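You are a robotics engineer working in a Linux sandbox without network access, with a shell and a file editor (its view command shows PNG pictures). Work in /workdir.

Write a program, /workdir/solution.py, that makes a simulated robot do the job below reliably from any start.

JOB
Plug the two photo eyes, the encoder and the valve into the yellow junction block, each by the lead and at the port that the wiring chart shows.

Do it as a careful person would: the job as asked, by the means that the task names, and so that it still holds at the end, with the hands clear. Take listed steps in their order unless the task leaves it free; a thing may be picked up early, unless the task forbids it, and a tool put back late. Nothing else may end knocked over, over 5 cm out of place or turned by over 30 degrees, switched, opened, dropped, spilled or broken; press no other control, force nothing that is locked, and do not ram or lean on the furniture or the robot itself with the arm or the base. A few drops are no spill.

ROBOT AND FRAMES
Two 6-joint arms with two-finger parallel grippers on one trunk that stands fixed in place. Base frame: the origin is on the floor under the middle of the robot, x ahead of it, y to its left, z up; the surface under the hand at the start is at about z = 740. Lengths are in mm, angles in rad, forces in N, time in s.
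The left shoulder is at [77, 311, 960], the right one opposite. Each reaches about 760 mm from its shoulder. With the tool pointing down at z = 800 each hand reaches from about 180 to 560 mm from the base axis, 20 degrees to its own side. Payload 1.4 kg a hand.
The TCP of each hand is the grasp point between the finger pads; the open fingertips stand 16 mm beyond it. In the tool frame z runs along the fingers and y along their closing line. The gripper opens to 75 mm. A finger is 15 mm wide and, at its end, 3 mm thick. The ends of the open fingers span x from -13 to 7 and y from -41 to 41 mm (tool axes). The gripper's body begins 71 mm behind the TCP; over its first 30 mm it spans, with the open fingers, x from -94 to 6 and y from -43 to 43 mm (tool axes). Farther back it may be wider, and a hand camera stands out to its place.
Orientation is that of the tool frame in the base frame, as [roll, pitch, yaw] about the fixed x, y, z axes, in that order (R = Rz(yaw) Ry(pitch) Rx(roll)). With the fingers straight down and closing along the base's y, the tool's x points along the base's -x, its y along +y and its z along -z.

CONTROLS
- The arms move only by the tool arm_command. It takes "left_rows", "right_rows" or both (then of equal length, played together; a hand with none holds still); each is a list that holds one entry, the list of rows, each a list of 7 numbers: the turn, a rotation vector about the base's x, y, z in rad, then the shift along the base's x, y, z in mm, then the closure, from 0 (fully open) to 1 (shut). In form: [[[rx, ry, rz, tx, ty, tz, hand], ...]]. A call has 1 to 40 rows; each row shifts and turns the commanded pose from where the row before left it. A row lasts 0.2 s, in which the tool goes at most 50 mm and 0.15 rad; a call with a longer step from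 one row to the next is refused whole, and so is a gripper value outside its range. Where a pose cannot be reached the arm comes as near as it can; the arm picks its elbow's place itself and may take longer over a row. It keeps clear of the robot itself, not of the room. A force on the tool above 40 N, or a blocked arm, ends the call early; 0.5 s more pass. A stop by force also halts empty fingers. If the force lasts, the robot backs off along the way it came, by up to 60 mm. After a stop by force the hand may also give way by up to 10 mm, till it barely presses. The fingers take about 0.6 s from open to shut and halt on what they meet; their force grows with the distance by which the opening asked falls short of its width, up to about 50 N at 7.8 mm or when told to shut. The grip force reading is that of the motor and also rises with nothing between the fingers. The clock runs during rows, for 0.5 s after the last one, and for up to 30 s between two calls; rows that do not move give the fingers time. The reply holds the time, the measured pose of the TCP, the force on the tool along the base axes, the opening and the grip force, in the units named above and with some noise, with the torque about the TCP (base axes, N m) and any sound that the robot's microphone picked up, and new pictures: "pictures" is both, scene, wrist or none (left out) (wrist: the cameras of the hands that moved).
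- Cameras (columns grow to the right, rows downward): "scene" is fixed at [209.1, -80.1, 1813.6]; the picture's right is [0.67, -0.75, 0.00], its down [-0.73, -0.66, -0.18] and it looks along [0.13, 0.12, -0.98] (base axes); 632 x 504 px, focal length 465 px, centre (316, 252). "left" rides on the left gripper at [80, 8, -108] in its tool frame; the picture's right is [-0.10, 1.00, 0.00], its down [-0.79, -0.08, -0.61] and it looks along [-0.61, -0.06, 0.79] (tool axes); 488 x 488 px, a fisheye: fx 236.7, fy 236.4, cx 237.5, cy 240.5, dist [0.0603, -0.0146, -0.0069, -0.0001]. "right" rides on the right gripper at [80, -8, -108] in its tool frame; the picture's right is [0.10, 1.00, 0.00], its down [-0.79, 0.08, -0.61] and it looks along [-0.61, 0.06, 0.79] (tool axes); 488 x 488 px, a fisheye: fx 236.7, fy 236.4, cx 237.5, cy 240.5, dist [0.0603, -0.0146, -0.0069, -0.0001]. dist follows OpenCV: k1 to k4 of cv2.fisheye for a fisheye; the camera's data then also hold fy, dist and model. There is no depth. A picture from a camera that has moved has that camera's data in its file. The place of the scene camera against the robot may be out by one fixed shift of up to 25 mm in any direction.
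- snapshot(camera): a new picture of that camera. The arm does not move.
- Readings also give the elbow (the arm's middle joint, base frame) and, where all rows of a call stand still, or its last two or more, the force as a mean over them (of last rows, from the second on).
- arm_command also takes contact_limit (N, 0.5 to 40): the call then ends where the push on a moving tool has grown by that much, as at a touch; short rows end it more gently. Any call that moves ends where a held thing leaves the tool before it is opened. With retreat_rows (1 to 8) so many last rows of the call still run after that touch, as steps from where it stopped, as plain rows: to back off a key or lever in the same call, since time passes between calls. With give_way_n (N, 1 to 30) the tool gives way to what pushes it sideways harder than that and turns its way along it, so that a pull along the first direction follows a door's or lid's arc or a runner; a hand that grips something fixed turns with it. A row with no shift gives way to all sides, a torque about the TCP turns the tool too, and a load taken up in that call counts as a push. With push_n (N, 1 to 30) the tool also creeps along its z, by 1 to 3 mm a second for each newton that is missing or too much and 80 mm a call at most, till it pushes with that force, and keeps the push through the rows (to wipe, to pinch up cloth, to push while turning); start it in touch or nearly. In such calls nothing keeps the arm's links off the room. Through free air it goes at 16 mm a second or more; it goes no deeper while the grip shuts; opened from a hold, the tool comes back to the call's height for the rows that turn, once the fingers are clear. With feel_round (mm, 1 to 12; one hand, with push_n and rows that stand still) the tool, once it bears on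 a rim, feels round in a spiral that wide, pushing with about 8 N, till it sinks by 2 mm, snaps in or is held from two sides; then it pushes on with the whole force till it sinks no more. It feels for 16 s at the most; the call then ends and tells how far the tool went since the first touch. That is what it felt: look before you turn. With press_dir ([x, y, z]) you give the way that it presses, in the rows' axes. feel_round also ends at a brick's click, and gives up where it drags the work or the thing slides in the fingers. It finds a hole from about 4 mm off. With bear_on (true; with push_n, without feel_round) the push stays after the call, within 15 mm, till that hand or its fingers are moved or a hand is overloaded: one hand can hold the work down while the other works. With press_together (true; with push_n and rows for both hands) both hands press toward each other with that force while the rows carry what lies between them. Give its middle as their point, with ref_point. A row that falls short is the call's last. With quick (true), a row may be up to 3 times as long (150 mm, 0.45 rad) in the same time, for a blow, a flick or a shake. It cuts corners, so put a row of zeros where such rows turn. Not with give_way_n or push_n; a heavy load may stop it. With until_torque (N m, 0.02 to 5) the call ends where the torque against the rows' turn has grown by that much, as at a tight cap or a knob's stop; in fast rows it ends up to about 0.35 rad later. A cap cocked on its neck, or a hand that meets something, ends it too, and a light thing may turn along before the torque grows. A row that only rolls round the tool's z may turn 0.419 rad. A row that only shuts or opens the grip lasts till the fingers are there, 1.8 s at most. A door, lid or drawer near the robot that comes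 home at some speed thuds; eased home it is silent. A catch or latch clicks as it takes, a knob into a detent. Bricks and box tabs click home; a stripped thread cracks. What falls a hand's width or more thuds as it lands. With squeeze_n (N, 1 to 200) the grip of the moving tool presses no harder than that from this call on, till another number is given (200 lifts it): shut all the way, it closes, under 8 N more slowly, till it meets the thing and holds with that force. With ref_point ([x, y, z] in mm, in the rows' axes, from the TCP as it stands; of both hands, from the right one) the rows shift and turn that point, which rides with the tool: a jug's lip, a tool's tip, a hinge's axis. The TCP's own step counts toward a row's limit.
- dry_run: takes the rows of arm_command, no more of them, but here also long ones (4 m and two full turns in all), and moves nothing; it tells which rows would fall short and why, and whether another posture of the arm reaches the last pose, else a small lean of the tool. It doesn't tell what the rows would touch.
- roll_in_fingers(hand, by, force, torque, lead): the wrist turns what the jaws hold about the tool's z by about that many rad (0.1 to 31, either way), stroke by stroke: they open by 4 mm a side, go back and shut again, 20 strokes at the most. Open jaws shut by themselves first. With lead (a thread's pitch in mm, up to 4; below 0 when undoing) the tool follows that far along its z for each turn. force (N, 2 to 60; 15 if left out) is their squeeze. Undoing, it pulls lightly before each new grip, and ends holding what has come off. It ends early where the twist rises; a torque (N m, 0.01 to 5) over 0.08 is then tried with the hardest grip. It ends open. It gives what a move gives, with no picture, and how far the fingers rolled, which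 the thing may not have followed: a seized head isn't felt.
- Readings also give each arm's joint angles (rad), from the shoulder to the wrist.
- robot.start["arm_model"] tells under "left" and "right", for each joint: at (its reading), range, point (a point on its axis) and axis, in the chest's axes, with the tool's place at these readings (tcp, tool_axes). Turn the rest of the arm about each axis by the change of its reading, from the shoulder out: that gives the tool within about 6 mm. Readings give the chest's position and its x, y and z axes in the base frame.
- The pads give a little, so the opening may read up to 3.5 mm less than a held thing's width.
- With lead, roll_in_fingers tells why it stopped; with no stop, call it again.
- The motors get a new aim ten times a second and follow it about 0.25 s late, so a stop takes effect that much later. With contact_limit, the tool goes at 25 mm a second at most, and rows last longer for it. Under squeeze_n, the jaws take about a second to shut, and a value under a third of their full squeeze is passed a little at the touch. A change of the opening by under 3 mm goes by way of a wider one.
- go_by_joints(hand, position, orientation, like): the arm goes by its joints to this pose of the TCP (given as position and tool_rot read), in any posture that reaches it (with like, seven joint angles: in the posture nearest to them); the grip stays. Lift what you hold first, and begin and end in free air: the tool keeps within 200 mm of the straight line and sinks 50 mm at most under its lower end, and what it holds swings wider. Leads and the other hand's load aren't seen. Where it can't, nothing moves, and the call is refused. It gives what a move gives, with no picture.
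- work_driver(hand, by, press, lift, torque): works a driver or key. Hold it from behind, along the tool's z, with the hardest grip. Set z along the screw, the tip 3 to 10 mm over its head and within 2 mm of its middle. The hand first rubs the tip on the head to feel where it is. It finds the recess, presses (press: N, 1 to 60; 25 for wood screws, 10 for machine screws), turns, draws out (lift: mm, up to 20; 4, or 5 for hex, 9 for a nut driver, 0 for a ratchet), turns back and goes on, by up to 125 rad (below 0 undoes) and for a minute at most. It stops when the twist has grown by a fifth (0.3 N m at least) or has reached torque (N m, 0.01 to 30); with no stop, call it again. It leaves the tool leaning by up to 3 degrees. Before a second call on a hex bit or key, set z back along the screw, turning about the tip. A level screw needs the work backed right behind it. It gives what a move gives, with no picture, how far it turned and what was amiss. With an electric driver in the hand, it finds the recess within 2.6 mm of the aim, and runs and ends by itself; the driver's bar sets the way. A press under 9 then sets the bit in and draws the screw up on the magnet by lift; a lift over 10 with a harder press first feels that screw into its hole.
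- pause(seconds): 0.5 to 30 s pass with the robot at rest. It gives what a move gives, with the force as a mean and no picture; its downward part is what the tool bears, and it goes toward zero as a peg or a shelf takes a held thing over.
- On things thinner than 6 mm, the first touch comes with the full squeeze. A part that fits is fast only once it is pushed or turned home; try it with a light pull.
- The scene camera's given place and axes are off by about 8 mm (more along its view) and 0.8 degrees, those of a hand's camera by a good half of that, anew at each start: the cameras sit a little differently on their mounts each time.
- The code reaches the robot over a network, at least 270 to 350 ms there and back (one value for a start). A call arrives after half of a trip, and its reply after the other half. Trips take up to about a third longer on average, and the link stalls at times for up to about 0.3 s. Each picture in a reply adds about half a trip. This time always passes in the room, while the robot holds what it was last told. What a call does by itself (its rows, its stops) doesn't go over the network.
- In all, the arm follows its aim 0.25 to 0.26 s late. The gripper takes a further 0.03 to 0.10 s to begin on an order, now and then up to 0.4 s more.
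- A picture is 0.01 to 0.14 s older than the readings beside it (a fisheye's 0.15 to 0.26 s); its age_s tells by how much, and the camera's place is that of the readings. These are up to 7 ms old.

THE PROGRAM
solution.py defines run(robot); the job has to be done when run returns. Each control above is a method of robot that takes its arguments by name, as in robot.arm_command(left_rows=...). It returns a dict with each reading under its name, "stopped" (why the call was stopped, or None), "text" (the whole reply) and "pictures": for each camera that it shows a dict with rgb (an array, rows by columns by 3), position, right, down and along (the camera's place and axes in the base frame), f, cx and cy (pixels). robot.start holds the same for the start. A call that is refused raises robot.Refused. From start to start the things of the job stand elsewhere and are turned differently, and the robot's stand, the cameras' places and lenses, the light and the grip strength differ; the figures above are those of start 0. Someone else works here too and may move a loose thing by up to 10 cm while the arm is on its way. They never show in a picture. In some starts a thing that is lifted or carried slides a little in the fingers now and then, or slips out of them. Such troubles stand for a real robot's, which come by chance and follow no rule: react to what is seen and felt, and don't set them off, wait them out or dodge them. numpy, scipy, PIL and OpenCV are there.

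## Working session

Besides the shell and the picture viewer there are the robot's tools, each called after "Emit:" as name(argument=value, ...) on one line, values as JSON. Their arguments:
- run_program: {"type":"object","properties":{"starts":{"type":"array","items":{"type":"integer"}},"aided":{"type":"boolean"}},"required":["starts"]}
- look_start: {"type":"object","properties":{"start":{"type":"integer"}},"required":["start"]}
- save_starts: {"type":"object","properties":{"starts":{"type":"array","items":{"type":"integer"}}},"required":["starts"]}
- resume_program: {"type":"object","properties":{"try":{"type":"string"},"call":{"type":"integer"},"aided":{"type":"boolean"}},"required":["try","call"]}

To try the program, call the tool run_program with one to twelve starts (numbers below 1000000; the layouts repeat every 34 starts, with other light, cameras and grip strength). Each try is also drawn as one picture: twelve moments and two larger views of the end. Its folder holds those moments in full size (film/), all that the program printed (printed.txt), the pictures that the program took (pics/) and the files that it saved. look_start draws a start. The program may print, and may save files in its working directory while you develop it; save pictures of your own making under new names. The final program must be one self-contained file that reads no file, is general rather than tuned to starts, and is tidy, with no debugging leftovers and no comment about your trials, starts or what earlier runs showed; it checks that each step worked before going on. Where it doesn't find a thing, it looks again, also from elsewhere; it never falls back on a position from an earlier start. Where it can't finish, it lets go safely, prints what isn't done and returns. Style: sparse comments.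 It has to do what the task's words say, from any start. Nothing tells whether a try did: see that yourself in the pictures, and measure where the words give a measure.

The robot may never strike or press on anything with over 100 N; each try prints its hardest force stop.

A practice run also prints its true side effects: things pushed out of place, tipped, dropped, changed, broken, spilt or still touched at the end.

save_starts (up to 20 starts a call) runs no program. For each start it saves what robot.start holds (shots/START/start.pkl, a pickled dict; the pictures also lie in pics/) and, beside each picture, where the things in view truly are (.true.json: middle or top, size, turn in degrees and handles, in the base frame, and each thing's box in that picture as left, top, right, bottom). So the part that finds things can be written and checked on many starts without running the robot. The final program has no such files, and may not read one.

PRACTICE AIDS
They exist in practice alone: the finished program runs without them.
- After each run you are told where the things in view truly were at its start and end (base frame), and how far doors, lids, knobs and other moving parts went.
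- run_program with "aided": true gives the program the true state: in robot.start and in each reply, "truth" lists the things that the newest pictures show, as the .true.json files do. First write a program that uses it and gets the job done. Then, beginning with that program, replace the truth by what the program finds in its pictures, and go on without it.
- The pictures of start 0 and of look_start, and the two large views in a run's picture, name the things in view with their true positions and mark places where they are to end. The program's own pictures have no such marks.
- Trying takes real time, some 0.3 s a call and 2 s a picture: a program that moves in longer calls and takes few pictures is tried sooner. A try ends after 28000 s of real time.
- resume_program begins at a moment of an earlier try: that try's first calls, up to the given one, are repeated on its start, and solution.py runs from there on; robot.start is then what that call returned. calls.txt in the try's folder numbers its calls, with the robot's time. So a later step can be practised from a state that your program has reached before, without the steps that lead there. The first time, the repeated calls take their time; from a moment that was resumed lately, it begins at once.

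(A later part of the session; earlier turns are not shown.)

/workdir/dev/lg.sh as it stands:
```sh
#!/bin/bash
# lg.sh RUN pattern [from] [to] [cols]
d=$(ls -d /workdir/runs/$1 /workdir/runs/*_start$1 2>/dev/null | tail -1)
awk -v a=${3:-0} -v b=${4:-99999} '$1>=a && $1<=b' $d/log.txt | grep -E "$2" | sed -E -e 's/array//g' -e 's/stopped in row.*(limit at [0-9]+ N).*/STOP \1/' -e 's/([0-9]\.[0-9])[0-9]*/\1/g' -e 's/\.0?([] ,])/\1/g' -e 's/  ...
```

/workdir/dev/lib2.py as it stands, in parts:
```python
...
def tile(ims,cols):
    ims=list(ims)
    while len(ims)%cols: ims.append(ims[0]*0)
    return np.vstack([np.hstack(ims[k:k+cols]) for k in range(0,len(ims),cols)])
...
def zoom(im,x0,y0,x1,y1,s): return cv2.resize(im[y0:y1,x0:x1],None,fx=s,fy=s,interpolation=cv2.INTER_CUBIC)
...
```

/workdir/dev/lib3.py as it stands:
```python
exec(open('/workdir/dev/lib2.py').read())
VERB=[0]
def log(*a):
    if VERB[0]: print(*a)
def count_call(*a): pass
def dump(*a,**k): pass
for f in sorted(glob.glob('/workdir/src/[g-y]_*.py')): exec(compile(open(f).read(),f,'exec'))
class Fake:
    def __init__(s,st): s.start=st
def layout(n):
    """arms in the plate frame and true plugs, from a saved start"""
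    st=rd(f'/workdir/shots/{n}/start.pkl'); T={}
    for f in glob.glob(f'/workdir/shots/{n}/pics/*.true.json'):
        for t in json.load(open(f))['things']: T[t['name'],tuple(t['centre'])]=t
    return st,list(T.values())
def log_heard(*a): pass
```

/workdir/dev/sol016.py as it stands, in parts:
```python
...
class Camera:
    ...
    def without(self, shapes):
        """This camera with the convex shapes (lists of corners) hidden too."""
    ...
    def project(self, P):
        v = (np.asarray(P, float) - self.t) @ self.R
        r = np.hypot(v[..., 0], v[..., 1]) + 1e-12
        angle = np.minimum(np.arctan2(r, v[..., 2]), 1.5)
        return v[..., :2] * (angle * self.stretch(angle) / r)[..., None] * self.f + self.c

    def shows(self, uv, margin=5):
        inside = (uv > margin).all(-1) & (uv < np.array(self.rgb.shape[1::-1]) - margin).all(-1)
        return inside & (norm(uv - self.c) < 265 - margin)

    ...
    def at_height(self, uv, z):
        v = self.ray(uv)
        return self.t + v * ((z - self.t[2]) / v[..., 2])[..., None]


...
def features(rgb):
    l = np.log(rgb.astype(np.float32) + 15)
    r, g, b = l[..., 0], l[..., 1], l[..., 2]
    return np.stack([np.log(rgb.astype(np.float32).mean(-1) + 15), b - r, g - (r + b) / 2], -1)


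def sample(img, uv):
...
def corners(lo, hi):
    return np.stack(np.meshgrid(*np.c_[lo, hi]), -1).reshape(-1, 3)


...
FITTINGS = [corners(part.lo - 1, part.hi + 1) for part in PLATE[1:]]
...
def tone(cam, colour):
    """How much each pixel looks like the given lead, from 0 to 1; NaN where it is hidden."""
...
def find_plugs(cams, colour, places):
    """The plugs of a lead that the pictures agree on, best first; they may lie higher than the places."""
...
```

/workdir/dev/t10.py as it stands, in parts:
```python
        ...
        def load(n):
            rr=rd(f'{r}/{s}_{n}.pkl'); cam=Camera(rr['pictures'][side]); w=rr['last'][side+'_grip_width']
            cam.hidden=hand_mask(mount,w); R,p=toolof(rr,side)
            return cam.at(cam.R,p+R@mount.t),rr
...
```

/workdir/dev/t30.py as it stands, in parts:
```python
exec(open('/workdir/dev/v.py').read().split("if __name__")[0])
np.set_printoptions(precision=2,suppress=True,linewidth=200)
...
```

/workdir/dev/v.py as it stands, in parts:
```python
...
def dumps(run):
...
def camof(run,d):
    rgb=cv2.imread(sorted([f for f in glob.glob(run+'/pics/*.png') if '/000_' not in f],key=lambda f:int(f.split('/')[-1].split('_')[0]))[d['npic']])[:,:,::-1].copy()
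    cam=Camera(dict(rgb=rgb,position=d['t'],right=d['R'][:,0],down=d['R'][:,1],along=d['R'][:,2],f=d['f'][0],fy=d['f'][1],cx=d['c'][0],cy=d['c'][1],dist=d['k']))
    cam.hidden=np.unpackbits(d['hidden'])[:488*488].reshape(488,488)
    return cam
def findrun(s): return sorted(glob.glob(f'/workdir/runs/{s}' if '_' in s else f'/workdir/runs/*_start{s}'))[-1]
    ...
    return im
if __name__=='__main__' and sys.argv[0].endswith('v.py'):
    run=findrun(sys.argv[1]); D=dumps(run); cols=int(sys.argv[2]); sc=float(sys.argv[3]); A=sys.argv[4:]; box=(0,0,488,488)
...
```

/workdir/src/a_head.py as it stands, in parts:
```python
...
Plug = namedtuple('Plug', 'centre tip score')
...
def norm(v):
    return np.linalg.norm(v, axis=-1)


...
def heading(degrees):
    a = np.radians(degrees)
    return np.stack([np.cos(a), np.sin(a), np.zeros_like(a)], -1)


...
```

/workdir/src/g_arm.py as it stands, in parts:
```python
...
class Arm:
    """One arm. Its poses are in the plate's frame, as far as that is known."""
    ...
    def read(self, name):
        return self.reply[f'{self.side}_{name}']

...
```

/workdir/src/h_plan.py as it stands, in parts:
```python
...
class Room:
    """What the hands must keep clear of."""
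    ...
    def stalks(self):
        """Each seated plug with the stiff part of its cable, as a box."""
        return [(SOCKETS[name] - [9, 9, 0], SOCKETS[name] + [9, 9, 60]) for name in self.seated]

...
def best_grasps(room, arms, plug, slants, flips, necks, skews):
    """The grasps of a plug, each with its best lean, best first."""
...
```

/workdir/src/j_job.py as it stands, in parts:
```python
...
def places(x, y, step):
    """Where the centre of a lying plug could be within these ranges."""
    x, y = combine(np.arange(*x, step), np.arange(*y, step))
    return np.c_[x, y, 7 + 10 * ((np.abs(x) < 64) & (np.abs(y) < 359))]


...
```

```bash
cd /workdir && export OMP_NUM_THREADS=1; for a in "38 466 560" "62 174 330" "62 413 504" "0 398 467"; do set -- $a; echo == $1; dev/lg.sh 024_start$1 'search black|plan|###|hover' $2 $3 200; done
```

```text
== 38
466 ### green A in
471 search black [131.4 -551.5 7.2] [-0.1 -0.9 -0] 0.5 [92.5 -32.1 7.5] [-0.1 0.9 0] 0.5 [105.3 -118.5 6.8] [0.2 -0.9 -0] 0.4 [102.5 -80.5 6.4] [0.3 -0.9 0] 0.3 [-2.9  181.3 17] [-1  -0 0] 0.3 T [91 -
471 plan 22.2 right [63 1 0 0 -10 22.2] None
474 hover [95.1 -46.8 6.8] [-0.2 -0.9 0] 0.4 [109.1 -120.3 6.9] [0.2 -0.9 -0] 0.4 [104.2 -84.3 6.8] [-0 1 0] 0.4
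474 ### the black plug is not where it seemed
481 search black [92.7 -31.9  7.7] [-0.1 0.9 -0] 0.5 [130.9  -552.2 7] [-0 -1  -0] 0.5 [108.1 -120.9 6.7] [0.3 -0.9 -0] 0.4 [103.9 -78.1 6.4] [0.4 -0.9 0] 0.3 [-4.5 180.8 17.2] [-1  0 -0] 0.3 [4.2 262
483 search black [92.6 -31.8 7.8] [-0.1 0.9 -0] 0.5 [130.9  -552.2 7] [-0 -1  -0] 0.5 [107.9 -119.8 6.9] [0.3 -0.9 0] 0.4 [-4.5 180.8 17.2] [-1  0 -0] 0.3 [4.2 262.8 16.9] [0.8 -0.4 0] 0.3 T [91 -32 1
485 search black [91.9 -31.6 8.5] [-0.1 0.9 0] 0.5 [128.7 -548.9 8.3] [-0 -1  0] 0.5 [-4.5 180.8 17.2] [-1  0 -0] 0.3 [4.2 262.8 16.9] [0.8 -0.4 0] 0.3 [105.6 -117.2 6.2] [0.2 -0.9 -0] 0.3 T [91 -32 1
488 search black [91.5 -32.2 8.9] [-0.1 0.9 -0] 0.5 [128.7 -548.9 8.3] [-0 -1  0] 0.5 [3.9 277.6 17] [1  -0 -0] 0.3 [108 -119.6  6.6] [0.3 -0.9 0] 0.3 T [91 -32 10] 90 [130 -549 10] 90
490 search black [91.3 -32.7 9.4] [-0.1 0.9 -0] 0.5 [128.7 -548.9 8.3] [-0 -1  0] 0.5 [4.3 279 17.2] [1  0 -0] 0.3 [3.5 217.9 16.5] [0.9 0.1 -0] 0.3 T [91 -32 10] 90 [130 -549 10] 90
490 plan 49.9 right [63 1 25 0 0 46.1] None
493 hover [132.6 -550.8 7.3] [-0 -1  -0] 0.5 [124.9 -449.2 7.2] [0.8 -0.5 -0] 0.4
503 ### the right arm stopped: STOP limit at 40 N
510 search black [129.9 -551.5 7.3] [-0.1 -0.9 0] 0.5 [107.4 -118.1 6.8] [0.3 -0.9 -0] 0.5 [92.3 -32.4 7.3] [-0.1 0.9 0] 0.5 [103.3 -79.2 6.4] [0.4 -0.9 0] 0.4 [3.3 181.4 17.2] [1  0 0] 0.3 T [91 -32 
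512 search black [129.9 -551.5 7.3] [-0.1 -0.9 0] 0.5 [92.5 -32.2 7.3] [-0.1 0.9 -0] 0.5 [107.5 -118 6.6] [0.3 -0.9 0] 0.5 [3 182.2 17.5] [1  0 0] 0.3 T [91 -32 10] 90 [130 -550 10] 90
514 search black [128.8 -549.5 8.5] [-0.1 -1  0] 0.5 [91.4 -32.1 8.3] [-0.1 0.9 0] 0.5 [107.6 -118 6.5] [0.3 -0.9 0] 0.4 [3 182.2 17.5] [1  0 0] 0.3 T [91 -32 10] 90 [130 -550 10] 90
517 search black [128.8 -549.5 8.5] [-0.1 -1  0] 0.5 [91.3 -32.5 8.4] [-0.1 0.9 0] 0.5 [107.6 -117.9 6.4] [0.3 -0.9 0] 0.4 [3.7 278.7 17.1] [1  0.1 0] 0.3 T [91 -32 10] 90 [130 -550 10] 90
519 search black [128.8 -549.5 8.5] [-0.1 -1  0] 0.5 [91.1 -32.7 9.3] [-0.1  0.9 -0] 0.5 [107.7 -117.8 6.2] [0.3 -0.9 0] 0.4 [3.5 278.7 17.2] [1  0.1 -0] 0.3 T [91 -32 10] 90 [130 -550 10] 90
519 plan 66.9 right [63 1 25 0 0 46] None
522 hover [132 -551.4 7.3] [-0 -1  0] 0.5 [126.2 -448.2 7.2] [0.7 -0.7  -0] 0.4 [28.4 -463 7.1] [-0.7 0.6 -0] 0.3
560 ### black D in
== 62
174 ### green slid out
179 search black [91.5 83.1 7.1] [0.2 -0.9 -0] 0.4 [110.8 28.2 6.9] [-0.3 0.9 0] 0.4 [124.9 -391.6 7.2] [0 -1  -0] 0.3 [7.4 266.4 16.8] [1  -0 0] 0.3 T [89 106 8] 91 [135 -407 8] 90
181 search black [91.7 84.6 6.6] [0.2 -0.9 0] 0.4 [111 22.7 7.6] [-0.4 0.9  0] 0.3 [125.4 -391.7 7.1] [-0 -1  0] 0.3 [7.4 266.4 16.8] [1  -0 0] 0.3 T [89 106 8] 91 [135 -407 8] 90
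181 plan 12.2 right [88 1 0 0 0 1] [125 -558 -105 0]
183 hover [89.5 90  7.1] [0.1 -0.9 -0] 0.4 [111.5 39.1 7] [-0.3 0.9 0] 0.4 [116.4 -30.9 6.9] [-0.2 0.9 -0] 0.3
195 ### the fingers missed the black plug
202 search black [79.5 88.2 7.3] [0.5 -0.8 0] 0.4 T [81 106 8] 94 [133 -404 8] 90
204 search black [79.5 88.5 7.2] [0.5 -0.8 -0] 0.3 [104.4 30.1  7.3] [-0.3 0.9 0] 0.3 [124.1 -388.3 7.6] [-0 -1  0] 0.3 T [81 106 8] 94 [133 -404 8] 90
206 search black [79.5 88.5 7.3] [0.5 -0.8 -0] 0.4 [124.1 -388.5 7.5] [-0 -1  0] 0.3 [104.3 30 7.4] [-0.3 0.9 0] 0.3 T [81 106 8] 94 [133 -404 8] 90
209 search black [79.4 88.1 7.6] [0.5  -0.8 -0] 0.4 [0.1 279.2 17.2] [0.9 -0.3 0] 0.3 [105 31.5  6.2] [-0.3 0.9 -0] 0.3 [124 -388.5 7.7] [-0 -1  -0] 0.3 T [81 106 8] 94 [133 -404 8] 90
209 plan 33.5 right [88 1 0 0 0 28.9] [125 -558 -105 0]
213 hover [102.3 39.9 7.4] [-0.3 0.9 -0] 0.4 [70.8 25.2 7] [0.2 0.9 0] 0.4 [69.1 106.3 6.7] [-0.7 -0.7  0] 0.4 [64.8 -6.7 6.9] [-0.2 -0.9 0] 0.3
213 ### the black plug is not where it seemed
220 search black [80 91.1  7.1] [0.5 -0.8 0] 0.3 [102.4 21.6 7] [-0.5 0.8 0] 0.3 T [81 106 8] 94 [133 -404 8] 90
222 search black [79.9 91.1 7.4] [0.5 -0.8 -0] 0.3 [104.5 29.9 7.4] [-0.3 0.9 0] 0.3 [124.3 -388.6 7.1] [-0 -1  0] 0.3 T [81 106 8] 94 [133 -404 8] 90
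224 search black [79.8 90.8 7.4] [0.5 -0.8 0] 0.3 [124.3 -388.7  7.3] [-0 -1  -0] 0.3 [104.7  29.6 7.3] [-0.3 0.9 0] 0.3 T [81 106 8] 94 [133 -404 8] 90
227 search black [79.9 90.1 7.6] [0.5 -0.8 -0] 0.4 T [81 106 8] 94 [133 -404 8] 90
229 search black [79.8 89.8 7.8] [0.5 -0.8 0] 0.4 [-7.9  216.1  17] [-1  -0 -0] 0.4 [1.7 280.6 16.7] [0.7 -0.6 0] 0.3 T [81 106 8] 94 [133 -404 8] 90
229 plan 78.2 right [75 -1 15 0 0 93] [125 -558 -95 20]
232 hover [-10.2 214.9 17] [-1  -0.1 0] 0.4
232 ### the black plug is not where it seemed
244 search black [80.1  88.7 7.4] [0.5 -0.8 -0] 0.4 [-8 215.1 17.1] [-0.9 -0.1  -0] 0.4 [10.3 292 -4.5] [0.9 -0.2 0] 0.3 [-13.6 122.9 17.2] [-0.9 0.1 -0] 0.3 T [81 107 8] 94 [133 -404 8] 90
249 plan 7 right [88 -1 0 0 0 0.8] [80 -558 -95 0]
252 hover [77.6  -409.4 7.9] [0 -1  0] 0.7
273 ### purple slid out
277 search black [123 -59  7.4] [-0.2 0.9 -0] 0.4 [76.1 89.4 7.1] [-0.5 0.8 -0] 0.4 [123.6  -98.6  7.5] [-0.2 0.9 -0] 0.4 T [84 92 8] 90 [134 -414 8] 90
279 search black [122.3 -57.2  7.5] [-0.3 0.9 -0] 0.4 [76 89.3 7.3] [-0.5 0.8 -0] 0.4 [123.8 -98.4 7.5] [-0.2 0.9 0] 0.3 T [84 92 8] 90 [134 -414 8] 90
281 search black [123 -57.5 7.6] [-0.2 0.9 -0] 0.4 [76.1  89.5 7.1] [-0.5 0.8 0] 0.4 [123.9 -98.4 7.3] [-0.2 0.9 0] 0.4 [109.9 22.6 6.6] [-0.4  0.9 -0] 0.3 T [84 92 8] 90 [134 -414 8] 90
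284 search black [122.5 -57 7.4] [-0.3  0.9 -0] 0.4 [76.1 87.6 7.9] [-0.6 0.8 -0] 0.3 T [84 92 8] 90 [134 -414 8] 90
286 search black [-3.4 216.3 17] [-1  0 -0] 0.3 [-8.5 310.3 17.1] [-1  0 -0] 0.3 [75.6 86.6 8.6] [-0.6 0.7 -0] 0.3 T [84 92 8] 90 [134 -414 8] 90
286 plan 73 right [75 -1 0 0 0 87.9] [125 -558 -95 20]
289 hover [-9.4 126.4 17.5] [-1  0.1 -0] 0.4 [68.1 117.6 6.8] [-0.6 0.7 0] 0.3
289 ### the black plug is not where it seemed
296 search black [122.9 -59.7 7.8] [-0.2 0.9 0] 0.4 [76.6 88.9 7] [-0.5 0.8 0] 0.4 [123.8 -98.7 7.3] [-0.2 0.9 0] 0.4 T [84 92 9] 90 [134 -414 9] 90
298 search black [122.5  -55.9 7.4] [-0.2 0.9 0] 0.4 [76.4 89 7.2] [-0.5 0.8 0] 0.4 [124 -98.3 7.3] [-0.2 0.9 0] 0.3 [109.9 22.5 6.7] [-0.4 0.9 -0] 0.3 T [84 92 9] 90 [134 -414 9] 90
300 search black [122.8 -56 7.1] [-0.3  0.9 0] 0.4 [76.2 89.2 7.1] [-0.5 0.8 0] 0.4 [123.8 -98.2 7.1] [-0.2 0.9 -0] 0.3 [109.9 22.5 6.7] [-0.4  0.9 -0] 0.3 [124.8  -398.6 7.1] [-0 -1  0] 0.3 T [84 92 
303 search black [123.1 -56.8 7.5] [-0.2 0.9 -0] 0.4 [1.4 279.9 17.6] [0.7 -0.6 0] 0.3 [76.6 89.2 6.8] [-0.5 0.8 0] 0.3 T [84 92 9] 90 [134 -414 9] 90
305 search black [-7.9 214.6 17] [-1  -0 0] 0.4 [122.6 -60 8.5] [-0.2 0.9 0] 0.3 [0.7 280.8 17] [0.8 -0.4 -0] 0.3 T [84 92 9] 90 [134 -414 9] 90
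305 plan 82.7 right [102 -1 20 0 0 103.5] [125 -558 -95 0]
309 hover [-3 212.4 17.4] [-0.8 0.5 0] 0.3
309 ### the black plug is not where it seemed
316 search black [123.3 -58 7.3] [-0.2 0.9 0] 0.5 [75.8 89.3 6.8] [-0.6 0.8 0] 0.4 [123.2 -98.4 7.4] [-0.2 0.9 -0] 0.3 [110.2 21.8 6.4] [-0.3 0.9 0] 0.3 T [84 92 9] 90 [134 -414 9] 90
318 search black [122.6 -57.7 7.8] [-0.3 0.9 0] 0.4 [75.6 89.1 7.1] [-0.5 0.8  0] 0.4 [109.7 21.7  6.8] [-0.4  0.9 0] 0.3 [123.4 -97.7 7.6] [-0.2 0.9 0] 0.3 T [84 92 9] 90 [134 -414 9] 90
320 search black [123 -58.5  7.7] [-0.3  0.9 0] 0.4 [75.5 89.1 7.1] [-0.6 0.8 0] 0.4 [123.4 -97.7 7.4] [-0.2 0.9 0] 0.3 [109.8  21.7 6.8] [-0.4 0.9 0] 0.3 [124.5 -398.5 7] [-0 -1  0] 0.3 T [84 92 9] 9
323 search black [122.9 -58.5 7.9] [-0.3  0.9 0] 0.4 [75.6 89.9 6.5] [-0.6 0.7 -0] 0.3 [1.4 279.5 17.3] [0.7 -0.6 -0] 0.3 [123.7 -97.3 7.1] [-0.3  0.9 -0] 0.3 T [84 92 9] 90 [134 -414 9] 90
325 search black [-7.4 217.6  17] [-1  0 0] 0.3 [122.5 -59.3 8.5] [-0.3  0.9 0] 0.3 [1.6 279.8 16.8] [0.7 -0.6 0] 0.3 T [84 92 9] 90 [134 -414 9] 90
325 plan 18.4 right [115 -1 0 0 0 3.5] [125 -558 -95 0]
329 hover [124.1 2.2 7.4] [0.5 -0.8 -0] 0.4 [108.1 35.6 6.9] [-0.3 0.9 0] 0.3
329 ### the black plug is not where it seemed
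== 62
413 ### green A in
417 search black [85.8 78.9  7.7] [0.7 -0.6 -0] 0.3 T [84 94 10] 90 [134 -414 10] 90
419 search black T [84 94 10] 90 [134 -414 10] 90
421 search black [75.4 89.4 7.9] [-0.6 0.7 -0] 0.3 T [84 94 10] 90 [134 -414 10] 90
424 search black [0 280.6 17.2] [0.9 -0.2 0] 0.3 [123.1 -416.3  8] [-0.1 -0.9 0] 0.3 T [84 94 10] 90 [134 -414 10] 90
426 search black [-8 214.5 17.1] [-0.9 -0.1 -0] 0.4 [-0 280.4 17.2] [0.9 -0.1 0] 0.3 [-8.7 310.4 17] [-1  0 -0] 0.3 [123.1 -416.3  8] [-0.1 -0.9 0] 0.3 T [84 94 10] 90 [134 -414 10] 90
426 plan 96.4 left [115 1 15 0 0 117.2] [90 60 -120 0]
429 hover [58.2 96.9 17.2] [-0.4 0.8 -0] 0.4
429 ### the black plug is not where it seemed
437 search black [76.4 89.5 7.5] [-0.6 0.7 0] 0.3 [2.9 265 17.2] [0.9 -0.3 0] 0.3 T [84 94 10] 90 [134 -414 10] 90
439 search black [75.7 89.4 8.2] [-0.6 0.7 0] 0.3 T [84 94 10] 90 [134 -414 10] 90
441 search black [75.5 89.2 8.2] [-0.6 0.7 -0] 0.3 T [84 94 10] 90 [134 -414 10] 90
444 search black [-1.5 280.1 17] [0.9 -0.2 0] 0.3 [123.4 -416.1  8] [-0.1 -0.9 -0] 0.3 T [84 94 10] 90 [134 -414 10] 90
446 search black [-4.7 214.7 17.3] [-0.9 0.2 0] 0.3 [-1.5 280.1  17.1] [0.9 -0.2 -0] 0.3 [84.9 79.6  7.6] [0.7  -0.7 0] 0.3 [123.4 -416.1  8] [-0.1 -0.9 -0] 0.3 T [84 94 10] 90 [134 -414 10] 90
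446 plan 124.5 left [115 -1 -15 0 0 90] [90 500 -45 0]
448 hover
448 ### the black plug is not where it seemed
456 search black [76.4 89.9  7.2] [-0.6 0.7 0] 0.3 [3.7 265.9 16.9] [0.9 -0.1 0] 0.3 T [84 94 9] 90 [134 -414 9] 90
458 search black [75.7  89.4 7.8] [-0.6 0.7 0] 0.3 T [84 94 9] 90 [134 -414 9] 90
460 search black [75.7 89.4 7.8] [-0.6 0.7 0] 0.3 T [84 94 9] 90 [134 -414 9] 90
463 search black [123.4 -416.3  7.8] [-0.1 -0.9 -0] 0.3 [1 278.6 17.1] [0.9 -0.3  -0] 0.3 T [84 94 9] 90 [134 -414 9] 90
465 search black [-7.9 214.1 16.8] [-1  -0.1 0] 0.3 [123.4 -416.3  7.8] [-0.1 -0.9 -0] 0.3 [0.9 278.7 16.6] [0.9 -0.2 -0] 0.3 T [84 94 9] 90 [134 -414 9] 90
465 plan 13.2 right [63 1 0 0 0 1.7] None
468 hover [126.5 -419.1 7] [0 -1  -0] 0.5 [122.2 -329.3 6.9] [0 1  0] 0.3
504 ### black D in
== 0
398 ### green A in
403 search black [117.8 -455 7.3] [-0.2 -0.9 0] 0.5 [-6.7 171.2 17.2] [-0.9 -0.1 0] 0.3 T [73 -70 16] 67 [134 -428 11] 90
405 search black [117.8 -455 7.3] [-0.2 -0.9 0] 0.5 [-6.7 171.2 17.2] [-0.9 -0.1 0] 0.3 T [73 -70 16] 67 [134 -428 11] 90
407 search black [116.7 -452.8 8.6] [-0.2 -0.9 -0] 0.5 [-6.7 171.2 17.2] [-0.9 -0.1 0] 0.3 T [73 -70 16] 67 [134 -428 11] 90
410 search black [116.7 -452.8 8.6] [-0.2 -0.9 -0] 0.5 [23.2 -82.2 53.7] [0.5 0.8 0] 0.4 [-10.5 280 17.1] [-1  0 -0] 0.4 [-16 122.2 62.5] [-0.9 -0.3 0.1] 0.3 T [73 -70 16] 67 [134 -428 11] 90
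410 plan 72.6 right [88 -1 0 0 0 40.3] [120 -220 75 0]
414 hover [124.1 -126 6.8] [-0.6 0.7 -0] 0.4 [37.1 -93.9 16.9] [0.6 0.7 0] 0.4 [76.4 -92.4 7.3] [1  -0 -0] 0.4
414 ### the black plug is not where it seemed
421 search black [117.8 -455.7 7.3] [-0.2 -0.9 0] 0.5 [-4.5 169.3 17.2] [-0.9 0.2  0] 0.3 [46 -97.6 17] [-0.9 -0.2 0] 0.3 T [73 -70 16] 67 [134 -428 11] 90
423 search black [117.8 -455.7 7.3] [-0.2 -0.9 0] 0.5 [-4.5 169.3 17.2] [-0.9 0.2  0] 0.3 [46 -97.6 17] [-0.9 -0.2 0] 0.3 T [73 -70 16] 67 [134 -428 11] 90
425 search black [116.6 -453.3 8.7] [-0.2 -0.9 -0] 0.5 [-4.5 169.3 17.2] [-0.9 0.2  0] 0.3 [45 -97.8 16.9] [-0.9 -0.2 0] 0.3 T [73 -70 16] 67 [134 -428 11] 90
428 search black [116.6 -453.3 8.7] [-0.2 -0.9 -0] 0.5 [22.2 -81.1 55.1] [0.5 0.8  -0] 0.4 [-11.6  280.6 17] [-1  0 0] 0.4 [-13.7 122.4 60.3] [-0.9 -0.1 0.2] 0.3 [45 -97.8 16.9] [-0.9 -0.2 0] 0.3 T [7
430 search black [116.6 -453.3 8.7] [-0.2 -0.9 -0] 0.5 [22.2 -81.1 55.1] [0.5 0.8  -0] 0.4 [-11.5 280.6 16.9] [-1  0 0] 0.4 [45 -97.8 16.9] [-0.9 -0.2 0] 0.3 [-13.6 123.7 58.8] [-0.9 -0.2 0.2] 0.3 [-7
430 plan 2.5 right [63 1 0 0 0 1.7] None
433 hover [116.3 -456.7  7.3] [-0.2 -0.9 -0] 0.6 [144.7 -368.4 6.9] [0.3 0.9 0] 0.3
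467 ### black D in
```

```bash
cd /workdir && export OMP_NUM_THREADS=1; cat > dev/crop.py <<'E'
"""crop.py cols half scale RUN/call:x,y ... -> crops round a bench point"""
exec(open('/workdir/dev/v.py').read().split("if __name__")[0])
cols,half,sc=int(sys.argv[1]),int(sys.argv[2]),int(sys.argv[3]); ims=[]
for a in sys.argv[4:]:
    r,a=a.split('/'); c,xy=a.split(':'); run=findrun(r); D=dumps(run)
    d=min([d for d in D if d['tag']!='held' and d['tag']!='reg'][::-1],key=lambda d:abs(d['call']-int(c))); cam=camof(run,d)
    u,v=cam.project(np.r_[list(map(float,xy.split(','))),7]).round().astype(int); u,v=np.clip([u,v],half,488-half)
    im=gam(zoom(cam.rgb,u-half,v-half,u+half,v+half,sc)); cv2.putText(im,f"{r[-2:]} {d['call']} {d['tag']}",(2,12),0,.45,(255,255,255),1); ims.append(im)
wr('a',tile(ims,cols))
E
python3 dev/crop.py 4 50 3 38/471:92,-50 38/474:92,-50 38/471:130,-550 38/493:130,-550 62/179:90,90 62/183:90,90 62/419:85,90 62/429:85,90 62/463:125,-415 62/468:125,-415 0/403:73,-70 0/414:73,-70
```

```text
(no output)
```

View /workdir/view/a.png

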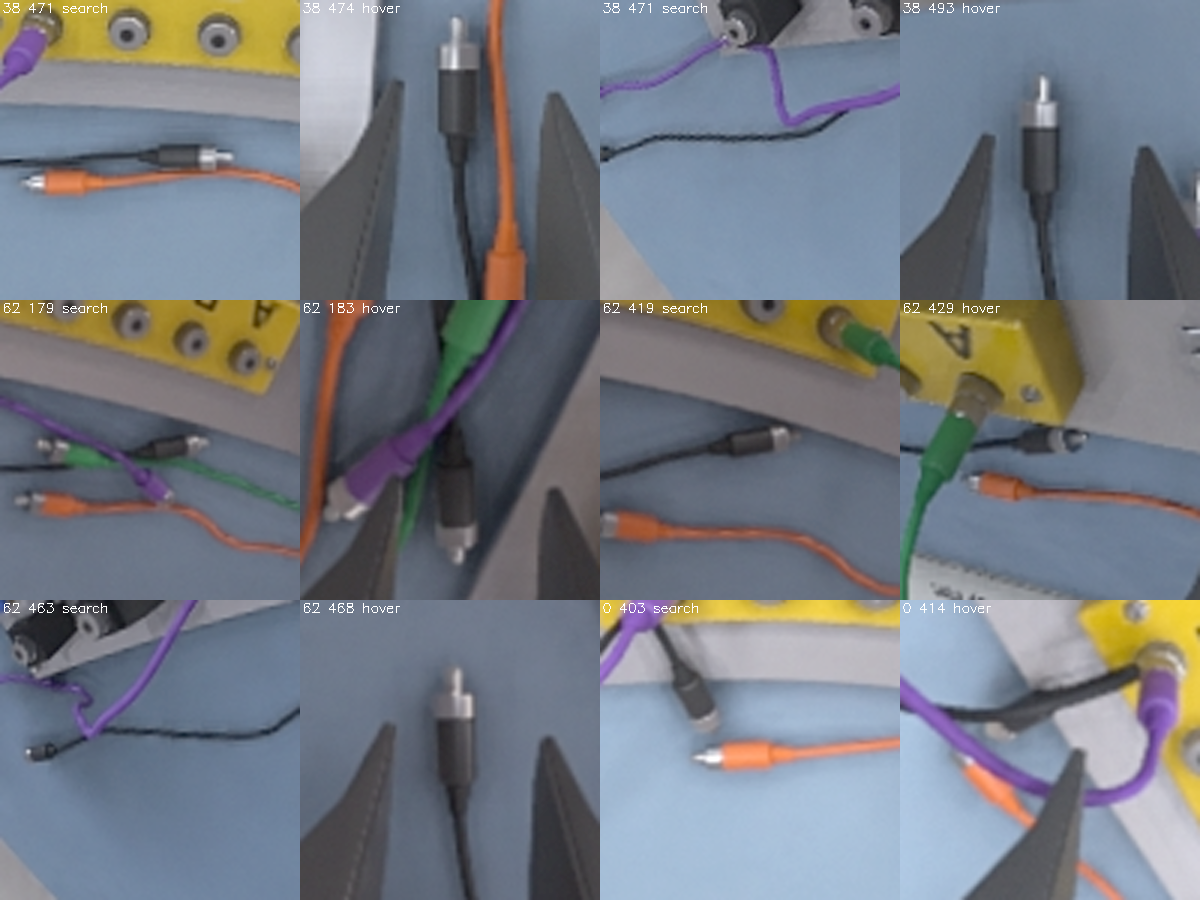

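```bash
cd /workdir && export OMP_NUM_THREADS=1; cat > dev/crop2.py <<'E'
exec(open('/workdir/dev/v.py').read().split("if __name__")[0])
if os.path.exists('/workdir/dev/alt.py'): exec(open('/workdir/dev/alt.py').read())
cols,half,sc=int(sys.argv[1]),int(sys.argv[2]),int(sys.argv[3]); ims=[]
for a in sys.argv[4:]:
    r,a=a.split('/'); c,xy=a.split(':'); run=findrun(r); D=dumps(run)
    d=min([d for d in D if d['tag']!='held' and d['tag']!='reg'][::-1],key=lambda d:abs(d['call']-int(c))); cam=camof(run,d)
    u,v=cam.project(np.r_[list(map(float,xy.split(','))),7]).round().astype(int); u,v=np.clip([u,v],half,488-half)
    t=tone(cam,'black'); f=features(cv2.GaussianBlur(cam.image,(0,0),.6))
    for m in (np.where(np.isnan(t)[...,None],[120,0,0],np.repeat(t[...,None],3,2)*255), np.repeat(np.clip(f[...,1:2]*400+60,0,255),3,2)):
        im=zoom(m.astype(np.uint8),u-half,v-half,u+half,v+half,sc).copy(); cv2.putText(im,f"{r[-2:]} {d['call']} {d['tag']}",(2,12),0,.45,(255,255,0),1); ims.append(im)
wr('a',tile(ims,cols))
E
python3 dev/crop2.py 6 50 2 38/471:92,-50 38/474:92,-50 38/493:130,-550 62/179:90,90 62/183:90,90 62/419:85,90 62/468:125,-415 0/403:73,-70 0/414:73,-70; python3 - <<'E'
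import pickle
f=open('/workdir/runs/024_start38/dumps.pkl','rb')
for i in range(30): d=pickle.load(f)
print(d['tag'],d['truth'][:3])
E
```

```text
held [{'name': 'orange lead', 'centre': [644.0, 30.0, 744.0], 'corners': [[693.0, -199.0, 747.0], [693.0, -199.0, 747.0], [621.0, 266.0, 747.0], [621.0, 266.0, 747.0]], 'top_z': 749.0}, {'name': 'orange plug', 'centre': [619.0, 289.0, 747.0], 'size': [14.0, 14.0, 50.0], 'yaw': -173.0, 'tilt': 90, 'foot_top_z': [738.0, 755.0]}, {'name': 'orange plug', 'centre': [703.0, -220.0, 747.0], 'size': [14.0, 14.0, 50.0], 'yaw': 25.0, 'tilt': 90, 'foot_top_z': [738.0, 756.0]}]
```

View /workdir/view/a.png

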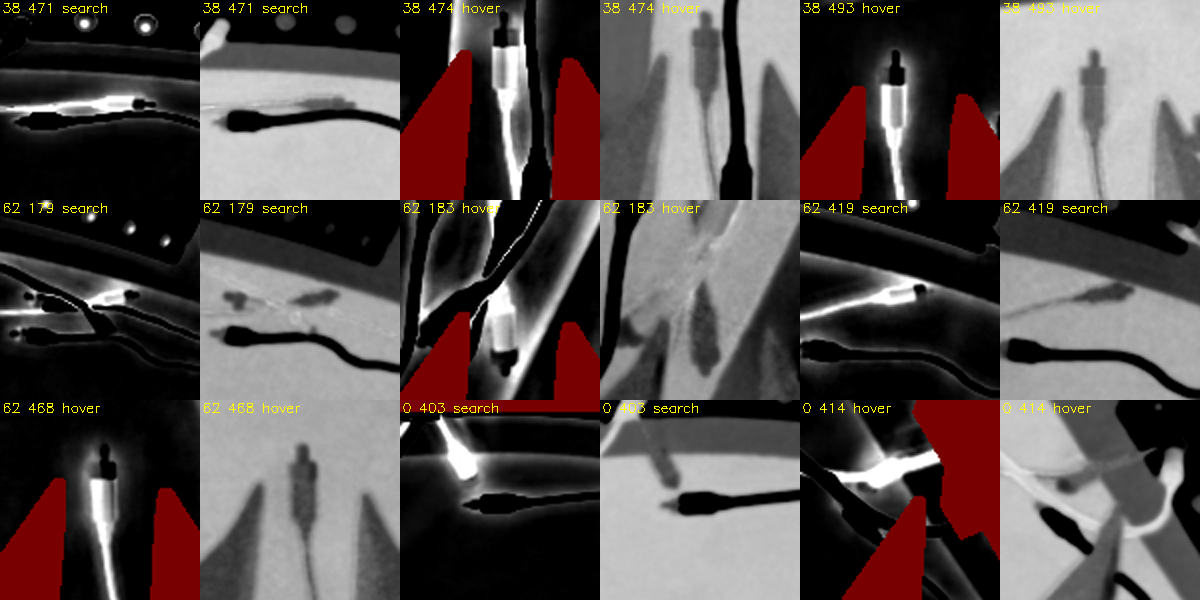

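```bash
cd /workdir && export OMP_NUM_THREADS=1; dev/lg.sh 024_start27 'search purple|plan|###|hover|held' 190 345 170; python3 dev/v.py 024_start27 4 0.65 132:- 198:- 210:- 236:- 240:- 266:- 292:- 318:-
```

```text
190 ### black slid out
199 search purple [69.7 -72 16.4] [0.5 0.8 -0.2] 0.6 [81.1 -552.4 8.3] [0.2 -0.9 -0] 0.5 [-2.4 -242 58.2] [-0.2 -0.9 -0.2] 0.4 [12.4 -160.5 53] [0.1 0.9 -0.2] 0.3 [14.7 -
204 search purple [73.2 -72.1 9.3] [0.4 0.8 -0] 0.6 [83.2  -557.6  7.1] [0.2 -0.9 -0] 0.5 [19.3 -220.7 17] [0 -1  -0] 0.4 T [71 -48 14] 66 [106 -523 7] 90
204 plan 72.9 right [102 -1 15 0 0 40.9] [140 -140 90 0]
206 hover [71.7 -67.3 7.6] [0.8 0.4 -0] 0.7 [3.4 -137.4  16.7] [-0.8 -0.5 0] 0.4 [-9.7 -165.7 17] [0 1  0] 0.4
206 plan 74.6 left [63 1 -10 0 0 74.6] None
210 hover [70.9 -76.6 7.8] [0.6 0.7 -0] 0.7
212 ### the left arm stopped: STOP limit at 42 N
220 search purple [73.2 -72.1 9.5] [0.4 0.8 0] 0.6 [82.4 -556.3 7.6] [0.1 -0.9 0] 0.5 [19.7 -220.9 17] [0 -1  0] 0.4 [11.8 -277.8  16.9] [-0 -1  -0] 0.3 T [72 -49 14] 66 
220 plan 77.2 right [102 -1 15 0 0 40.2] [140 -140 90 0]
222 hover [72.5 -66.5 7.7] [0.8 0.4 -0] 0.7 [-8.8 -165.1 16.7] [0 1  -0] 0.4 [4.1 -136.8 16.7] [-0.8 -0.5 -0] 0.4
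222 plan 79.7 left [63 1 -10 0 0 71.6] None
225 hover [71.4 -75.2 7.8] [0.6 0.7 0] 0.7
225 plan 78.8 right [102 -1 20 0 0 45] [140 -220 75 0]
229 hover [72.9 -68.2 7.4] [0.8 0.4 0] 0.7 [7.3 -139.1 17] [0.2 0.9 -0] 0.4 [-8 -192.5 16.9] [-0 1  0] 0.4
229 ### the purple plug does not lie still
236 search purple [73 -72.2 9.6] [0.5  0.8 -0] 0.6 [82.9 -556.8 7.5] [0.2 -0.9 0] 0.5 [18.8 -221 16.9] [0 -1  -0] 0.4 [8.4 -259.1 16.9] [-0.2 -0.9 -0] 0.3 T [71 -49 14] 6
236 plan 87.7 right [102 -1 15 0 0 39.5] [140 -220 75 0]
238 hover [72.2 -66.9 7.5] [0.8 0.4 -0] 0.7 [-9.3 -164.6  16.7] [0 1  -0] 0.4 [3.5 -137.2 16.7] [-0.8 -0.5 0] 0.4
238 plan 84.6 right [102 -1 20 0 0 46.3] [140 -220 75 0]
240 hover [74.5 -67.4 7.7] [0.6 0.7 -0] 0.7 [20.2 -158.8 16.8] [0 1  0] 0.4
240 plan 84.6 right [102 -1 20 0 0 45.4] [140 -220 75 0]
242 hover [73.1 -67.6 7.5] [0.8 0.5 0] 0.7 [-2.6  -168.7 16.8] [0 1 -0] 0.4 [14.4 -134.3 17] [0.4 0.9  0] 0.4
256 held [2.7 1.1 8.2] [-0.7 0 0.6] 0.6 11.9
262 ### purple fetched
266 search purple [145.3 -219.3 8] [0.8 0.5  -0] 0.7 [89.9 -569.9 7.3] [0.7 -0.7  0] 0.5 [-48.1 -338.3 16.8] [-0.2 0.9 0] 0.4 [-33.9  -302.1 16.9] [-0.8 -0.5 -0] 0.3 T [1
266 plan 46.2 right [102 -1 0 0 0 2.2] [140 -220 75 0]
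268 hover [143 -220.2 8.3] [0.8 0.4 -0] 0.7 [96 -244.5  7] [-0.8 -0.5 0] 0.3
282 held [-6.3 0.5 13.7] [-0.9 -0 0.2] 0.6 11.9
288 ### purple fetched
292 search purple [152.6 -212.8 7.6] [0.8 0.5 -0] 0.7 [84.8 -565.9 7.2] [0.7 -0.6 -0] 0.5 [-19.3 -288.4 17.1] [-0.9 -0.3 -0] 0.3 T [159 -186 8] 89 [105 -537 8] 90
292 plan 48.2 right [102 -1 0 0 0 2.2] [140 -220 75 0]
294 hover [151.3 -214.5 8.1] [0.8 0.5 -0] 0.7 [96.1 -247.2 6.9] [-0.8 -0.4 -0] 0.3
308 held [-5.1 0.4 13.5] [-0.9 -0 0.2] 0.7 11.6
314 ### purple fetched
318 search purple [149.9 -209.8  7.9] [0.7 0.6 -0] 0.7 [83.6 -566.4 7.2] [0.7 -0.7  -0] 0.5 [-45.5 -347.3 16.9] [-0.2 -0.9 -0] 0.3 [-37.1 -311.3 16.9] [-0.7  -0.7 -0] 0.3
318 plan 48.8 right [102 -1 0 0 0 2.2] [140 -220 75 0]
320 hover [148.9 -210.9 8] [0.7 0.6 -0] 0.7 [113.1 -240.4 6.9] [0.9 0.2 -0] 0.3
334 held [-6.7 0.3 13.7] [-0.9 -0 0.2] 0.6 11.8
340 ### purple fetched
344 search purple [149.9 -209.2 8.1] [0.7 0.6 -0] 0.7 [82.8  -565.3 7.4] [0.7 -0.6 0] 0.5 [-45.2 -337.6 16.7] [-0.1 0.9 0] 0.4 [-38.1 -399.6 7.1] [0 -1  -0] 0.3 T [156 -1
344 plan 46.1 right [102 -1 0 0 0 2.2] [140 -220 75 0]
```

View /workdir/view/a.png

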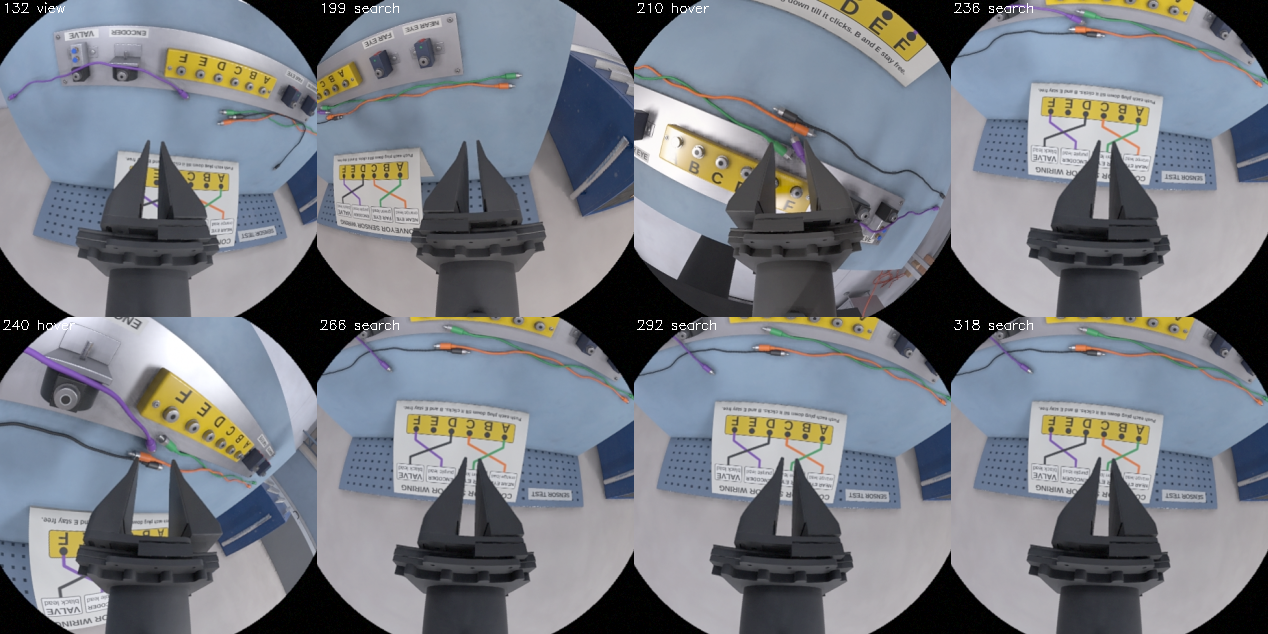

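```bash
cd /workdir && export OMP_NUM_THREADS=1; cat > dev/t31.py <<'E'
exec(open('/workdir/dev/lib3.py').read())
st,T=layout(0)
room=Room()
for px,py in ((490,0),(490,-100),(490,60),(440,0),(340,-50)):
    arms=[Arm(Fake(st),s,np.array([px,py,740.])) for s in ('left','right')]
    print('plate',px,py)
    for side in (1,-1):
      for y in (38,):
        row=[]
        for x in (95,115,140,165):
            r=[]
            for h in (60,75,90,105,120):
                g=best_grasps(room,arms,Plug(np.array([x,y*side,7.]),heading(-side*h*1.),1),[63],[1],[0],[-20,-10,0,10,20])
                r.append('%3s%s'%(int(g[0].cost),g[0].arm.side[0]) if g else '  - ')
            row.append(''.join(r))
        print(side,y,' |'.join(row))
E
python3 dev/t31.py
```

```text
plate 490 0
1 38 111r 21l  7l 16l 24l |140r 21l 11l 21l 31l |182r 24l 19l 26l 48l |155r 32l 38l 37l 76l
-1 38 111l 21r  7r 16r 25r |140l 21r 11r 21r 31r |182l 24r 19r 26r 48r |155l 32r 38r 37r 77r
plate 490 -100
1 38  64r 34l 26l 29l 31l | 91r 37l 43l 32l 48l | 92r 75l 73l 70l 81l | 43r 87r 96l100l134l
-1 38  11r  6r  2r 11r 21r | 11r 11r  6r 16r 26r | 16r 11r 13r 21r 34r | 26r 20r 21r 31r 73r
plate 490 60
1 38  20l  6l  4l 11l 21l | 19l 11l 10l 16l 26l | 24l 16l 16l 21l 35l | 32l 26l 22l 31l 73l
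-1 38  82l 24r 21r 21r 27r | 92l 31r 27r 26r 34r |108l 48r 29r 43r 73r | 79l 77r 67r 75r102r
plate 440 0
1 38  87r 11l  4l  4l 11l | 92r 11l  3l  6l 16l |108r 16l  7l 13l 21l | 79r 21l 11l 21l 31l
-1 38  87l 11r  4r  5r 11r | 92l 11r  3r  6r 16r |108l 17r  7r 14r 21r | 79l 21r 11r 21r 31r
plate 340 -50
1 38  32r 24r  8l  1l  1l | 31r 16r  6l  1l  1l | 10r 18r  6l  1l  6l | 11r 17l  6l  1l  8l
-1 38  82l 11r  1r  1r  1r | 82r 11r  1r  1r  1r | 58r 11r  1r  1r  1r | 41r 10r  1r  1r  6r
```

```bash
cd /workdir && export OMP_NUM_THREADS=1; cat > dev/mkset.py <<'E'
"""collects view/hover dumps with true plugs in the plate frame -> dev/set.pkl"""
exec(open('/workdir/dev/v.py').read().split("if __name__")[0])
S=[]
for run in sorted(glob.glob('/workdir/runs/02[0-9]_*')):
    if not os.path.exists(run+'/dumps.pkl'): continue
    D=dumps(run); offs=[]
    for d in D:
        if d['tag']=='near' and d['truth'] and d['plugs'] and d['plugs'][0][2]>.6:
            for t in d['truth']:
                if t['name']==d['colour']+' plug': offs.append(np.array(t['centre'])-d['plugs'][0][0])
    offs=np.array([o for o in offs if abs(o[1])<130 and 300<o[0]<520])
    if len(offs)<2: continue
    o=np.r_[np.round(np.median(offs,0)[:2]/10)*10,740]; n=0; seated={}
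    for d in D:
        seated=d.get('seated',seated)
        if d['tag'] in('view','hover') and d['truth']:
            T=[(t['name'].split()[0],np.array(t['centre'])-o,t['tilt']) for t in d['truth'] if t['name'].endswith('plug')]
            S.append((run,{**{k:d[k] for k in('tag','call','npic','R','t','f','c','k','hidden')},'seated':seated},T)); n+=1
    print(run[-11:],o[:2],np.median(offs,0).round(),n)
pickle.dump(S,open('/workdir/dev/set.pkl','wb')); print(len(S))
E
python3 dev/mkset.py
```

```text
/021_start0 [440.  -0.] [440.  -1. 740.] 67
021_start63 [490.   0.] [489.   2. 740.] 51Traceback (most recent call last):
  File "/workdir/dev/mkset.py", line 8, in <module>
    if d['tag']=='near' and d['truth'] and d['plugs'] and d['plugs'][0][2]>.6:
                                           ~^^^^^^^^^
KeyError: 'plugs'
```

```bash
cd /workdir && export OMP_NUM_THREADS=1; sed -i "s/and d\['plugs'\] and/and d.get('plugs') and/" dev/mkset.py; python3 dev/mkset.py
cat > dev/ev.py <<'E'
"""ev.py colour step [alt]: single-picture finder scores of true and false hits"""
exec(open('/workdir/dev/v.py').read().split("if __name__")[0])
if len(sys.argv)>3: exec(open('/workdir/dev/'+sys.argv[3]).read())
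S=pickle.load(open('/workdir/dev/set.pkl','rb')); colour=sys.argv[1]; step=int(sys.argv[2])
tr={'view':[],'hover':[]}; fa={'view':[],'hover':[]}; bad=[]; miss=[]; P=places((-150,400),(-620,620),3); t0=time.time()
for run,d,T in S[::step]:
    cam=camof(run,d); room=Room(); room.seated=d['seated']
    shapes=[corners(*s) for s in room.stalks()]; cam=cam.without(shapes+FITTINGS if colour=='black' else shapes)
    pl=P if d['tag']=='view' else P[norm(P[:,:2]-cam.t[:2])<220]
    F=find_plugs([cam],colour,pl); mine=[(c,tilt) for n,c,tilt in T if n==colour]
    def near(p,c): return norm(cam.at_height(cam.project(p.centre),c[2])-c)<(11 if d['tag']=='view' else 13)
    for c,tilt in mine:
        uv=cam.project(c)
        if c[2]<12 and norm(c-cam.t)<(480 if d['tag']=='view' else 300) and cam.shows(uv,30) and not sample(cv2.dilate(cam.hidden,np.ones((21,21))),uv[None])[0]:
            s=max([p.score for p in F if near(p,c)],default=0); tr[d['tag']].append(s)
            if s<.45: miss.append('%s/%d:%d,%d'%(run.split('/')[-1],d['call'],*c[:2]))
    f=max([p for p in F if not any(near(p,c) or norm(p.centre-c)<15 for c,_ in mine) and norm(p.centre-cam.t)<520],key=lambda p:p.score,default=None); fa[d['tag']].append(f.score if f else 0)
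    if f and f.score>.42: bad.append((round(float(f.score),2),'%s/%d:%d,%d'%(run.split('/')[-1],d['call'],*f.centre[:2])))
for k in tr:
    print(colour,k,'true n',len(tr[k]),np.percentile(tr[k],[5,10,25,50,75]).round(2),'false n',len(fa[k]),np.percentile(fa[k],[50,75,90,95,100]).round(2))
print('time',round(time.time()-t0)); print('miss',len(miss),' '.join(miss[::max(1,len(miss)//12)][:12])); print('bad',len(bad),' '.join(b[1] for b in sorted(bad)[::-1][:12]))
E
python3 dev/ev.py black 5 & python3 dev/ev.py purple 5; wait
```

```text
/021_start0 [440.  -0.] [440.  -1. 740.] 67
021_start63 [490.   0.] [489.   2. 740.] 51
/022_start0 [440.  10.] [438.   6. 740.] 3
022_start63 [490.   0.] [489.   4. 740.] 3
023_start17 [440.   0.] [439.   3. 740.] 24
023_start27 [440. -10.] [439.  -6. 740.] 26
023_start38 [ 490. -100.] [489. -97. 740.] 35
023_start46 [340. -50.] [340. -49. 740.] 26
023_start62 [340. -50.] [340. -50. 740.] 28
023_start63 [490.   0.] [488.   2. 740.] 23
/024_start0 [440.  -0.] [440.  -1. 740.] 101
024_start17 [440.  -0.] [440.  -2. 740.] 83
024_start27 [440.   0.] [439.   1. 739.] 112
024_start38 [ 490. -100.] [ 489. -101.  740.] 100
024_start62 [340. -50.] [341. -50. 740.] 134
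024_start63 [490.  -0.] [490.  -1. 739.] 76
892
purple view true n 48 [0.21 0.6  0.65 0.69 0.71] false n 136 [0.37 0.43 0.47 0.52 0.57]
purple hover true n 17 [0.51 0.65 0.83 0.86 0.87] false n 43 [0.38 0.47 0.48 0.51 0.55]
time 49
miss 4 023_start27/52:226,163 023_start27/121:188,-355 023_start27/170:80,-550 023_start38/30:246,200
bad 55 021_start0/382:68,-197 024_start63/446:85,-61 024_start63/343:47,-102 021_start0/732:163,-76 021_start0/595:148,57 021_start0/562:155,91 024_start62/375:119,-292 024_start38/512:91,-292 024_start17/372:119,22 024_start63/241:40,-210 024_start17/524:66,-181 023_start17/71:126,-279
black view true n 91 [0.   0.   0.46 0.55 0.63] false n 136 [0.4  0.44 0.49 0.5  0.62]
black hover true n 17 [0.   0.   0.4  0.5  0.68] false n 43 [0.44 0.48 0.53 0.6  0.65]
time 60
miss 27 023_start17/61:158,-300 023_start38/98:76,-141 023_start38/122:76,-141 023_start62/114:130,-242 024_start0/407:117,-453 024_start17/706:112,-9 024_start38/563:86,-25 024_start62/200:125,-407 024_start62/242:76,104 024_start62/300:79,89 024_start62/316:79,89 024_start62/375:79,91
bad 67 024_start17/573:36,-168 024_start62/709:133,-33 024_start0/290:109,-49 024_start27/229:103,-90 024_start27/242:104,-83 024_start62/316:123,-59 024_start63/495:76,-196 024_start27/137:73,316 024_start38/113:99,-59 024_start27/487:61,-52 021_start0/149:121,71 024_start38/512:107,-117
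```

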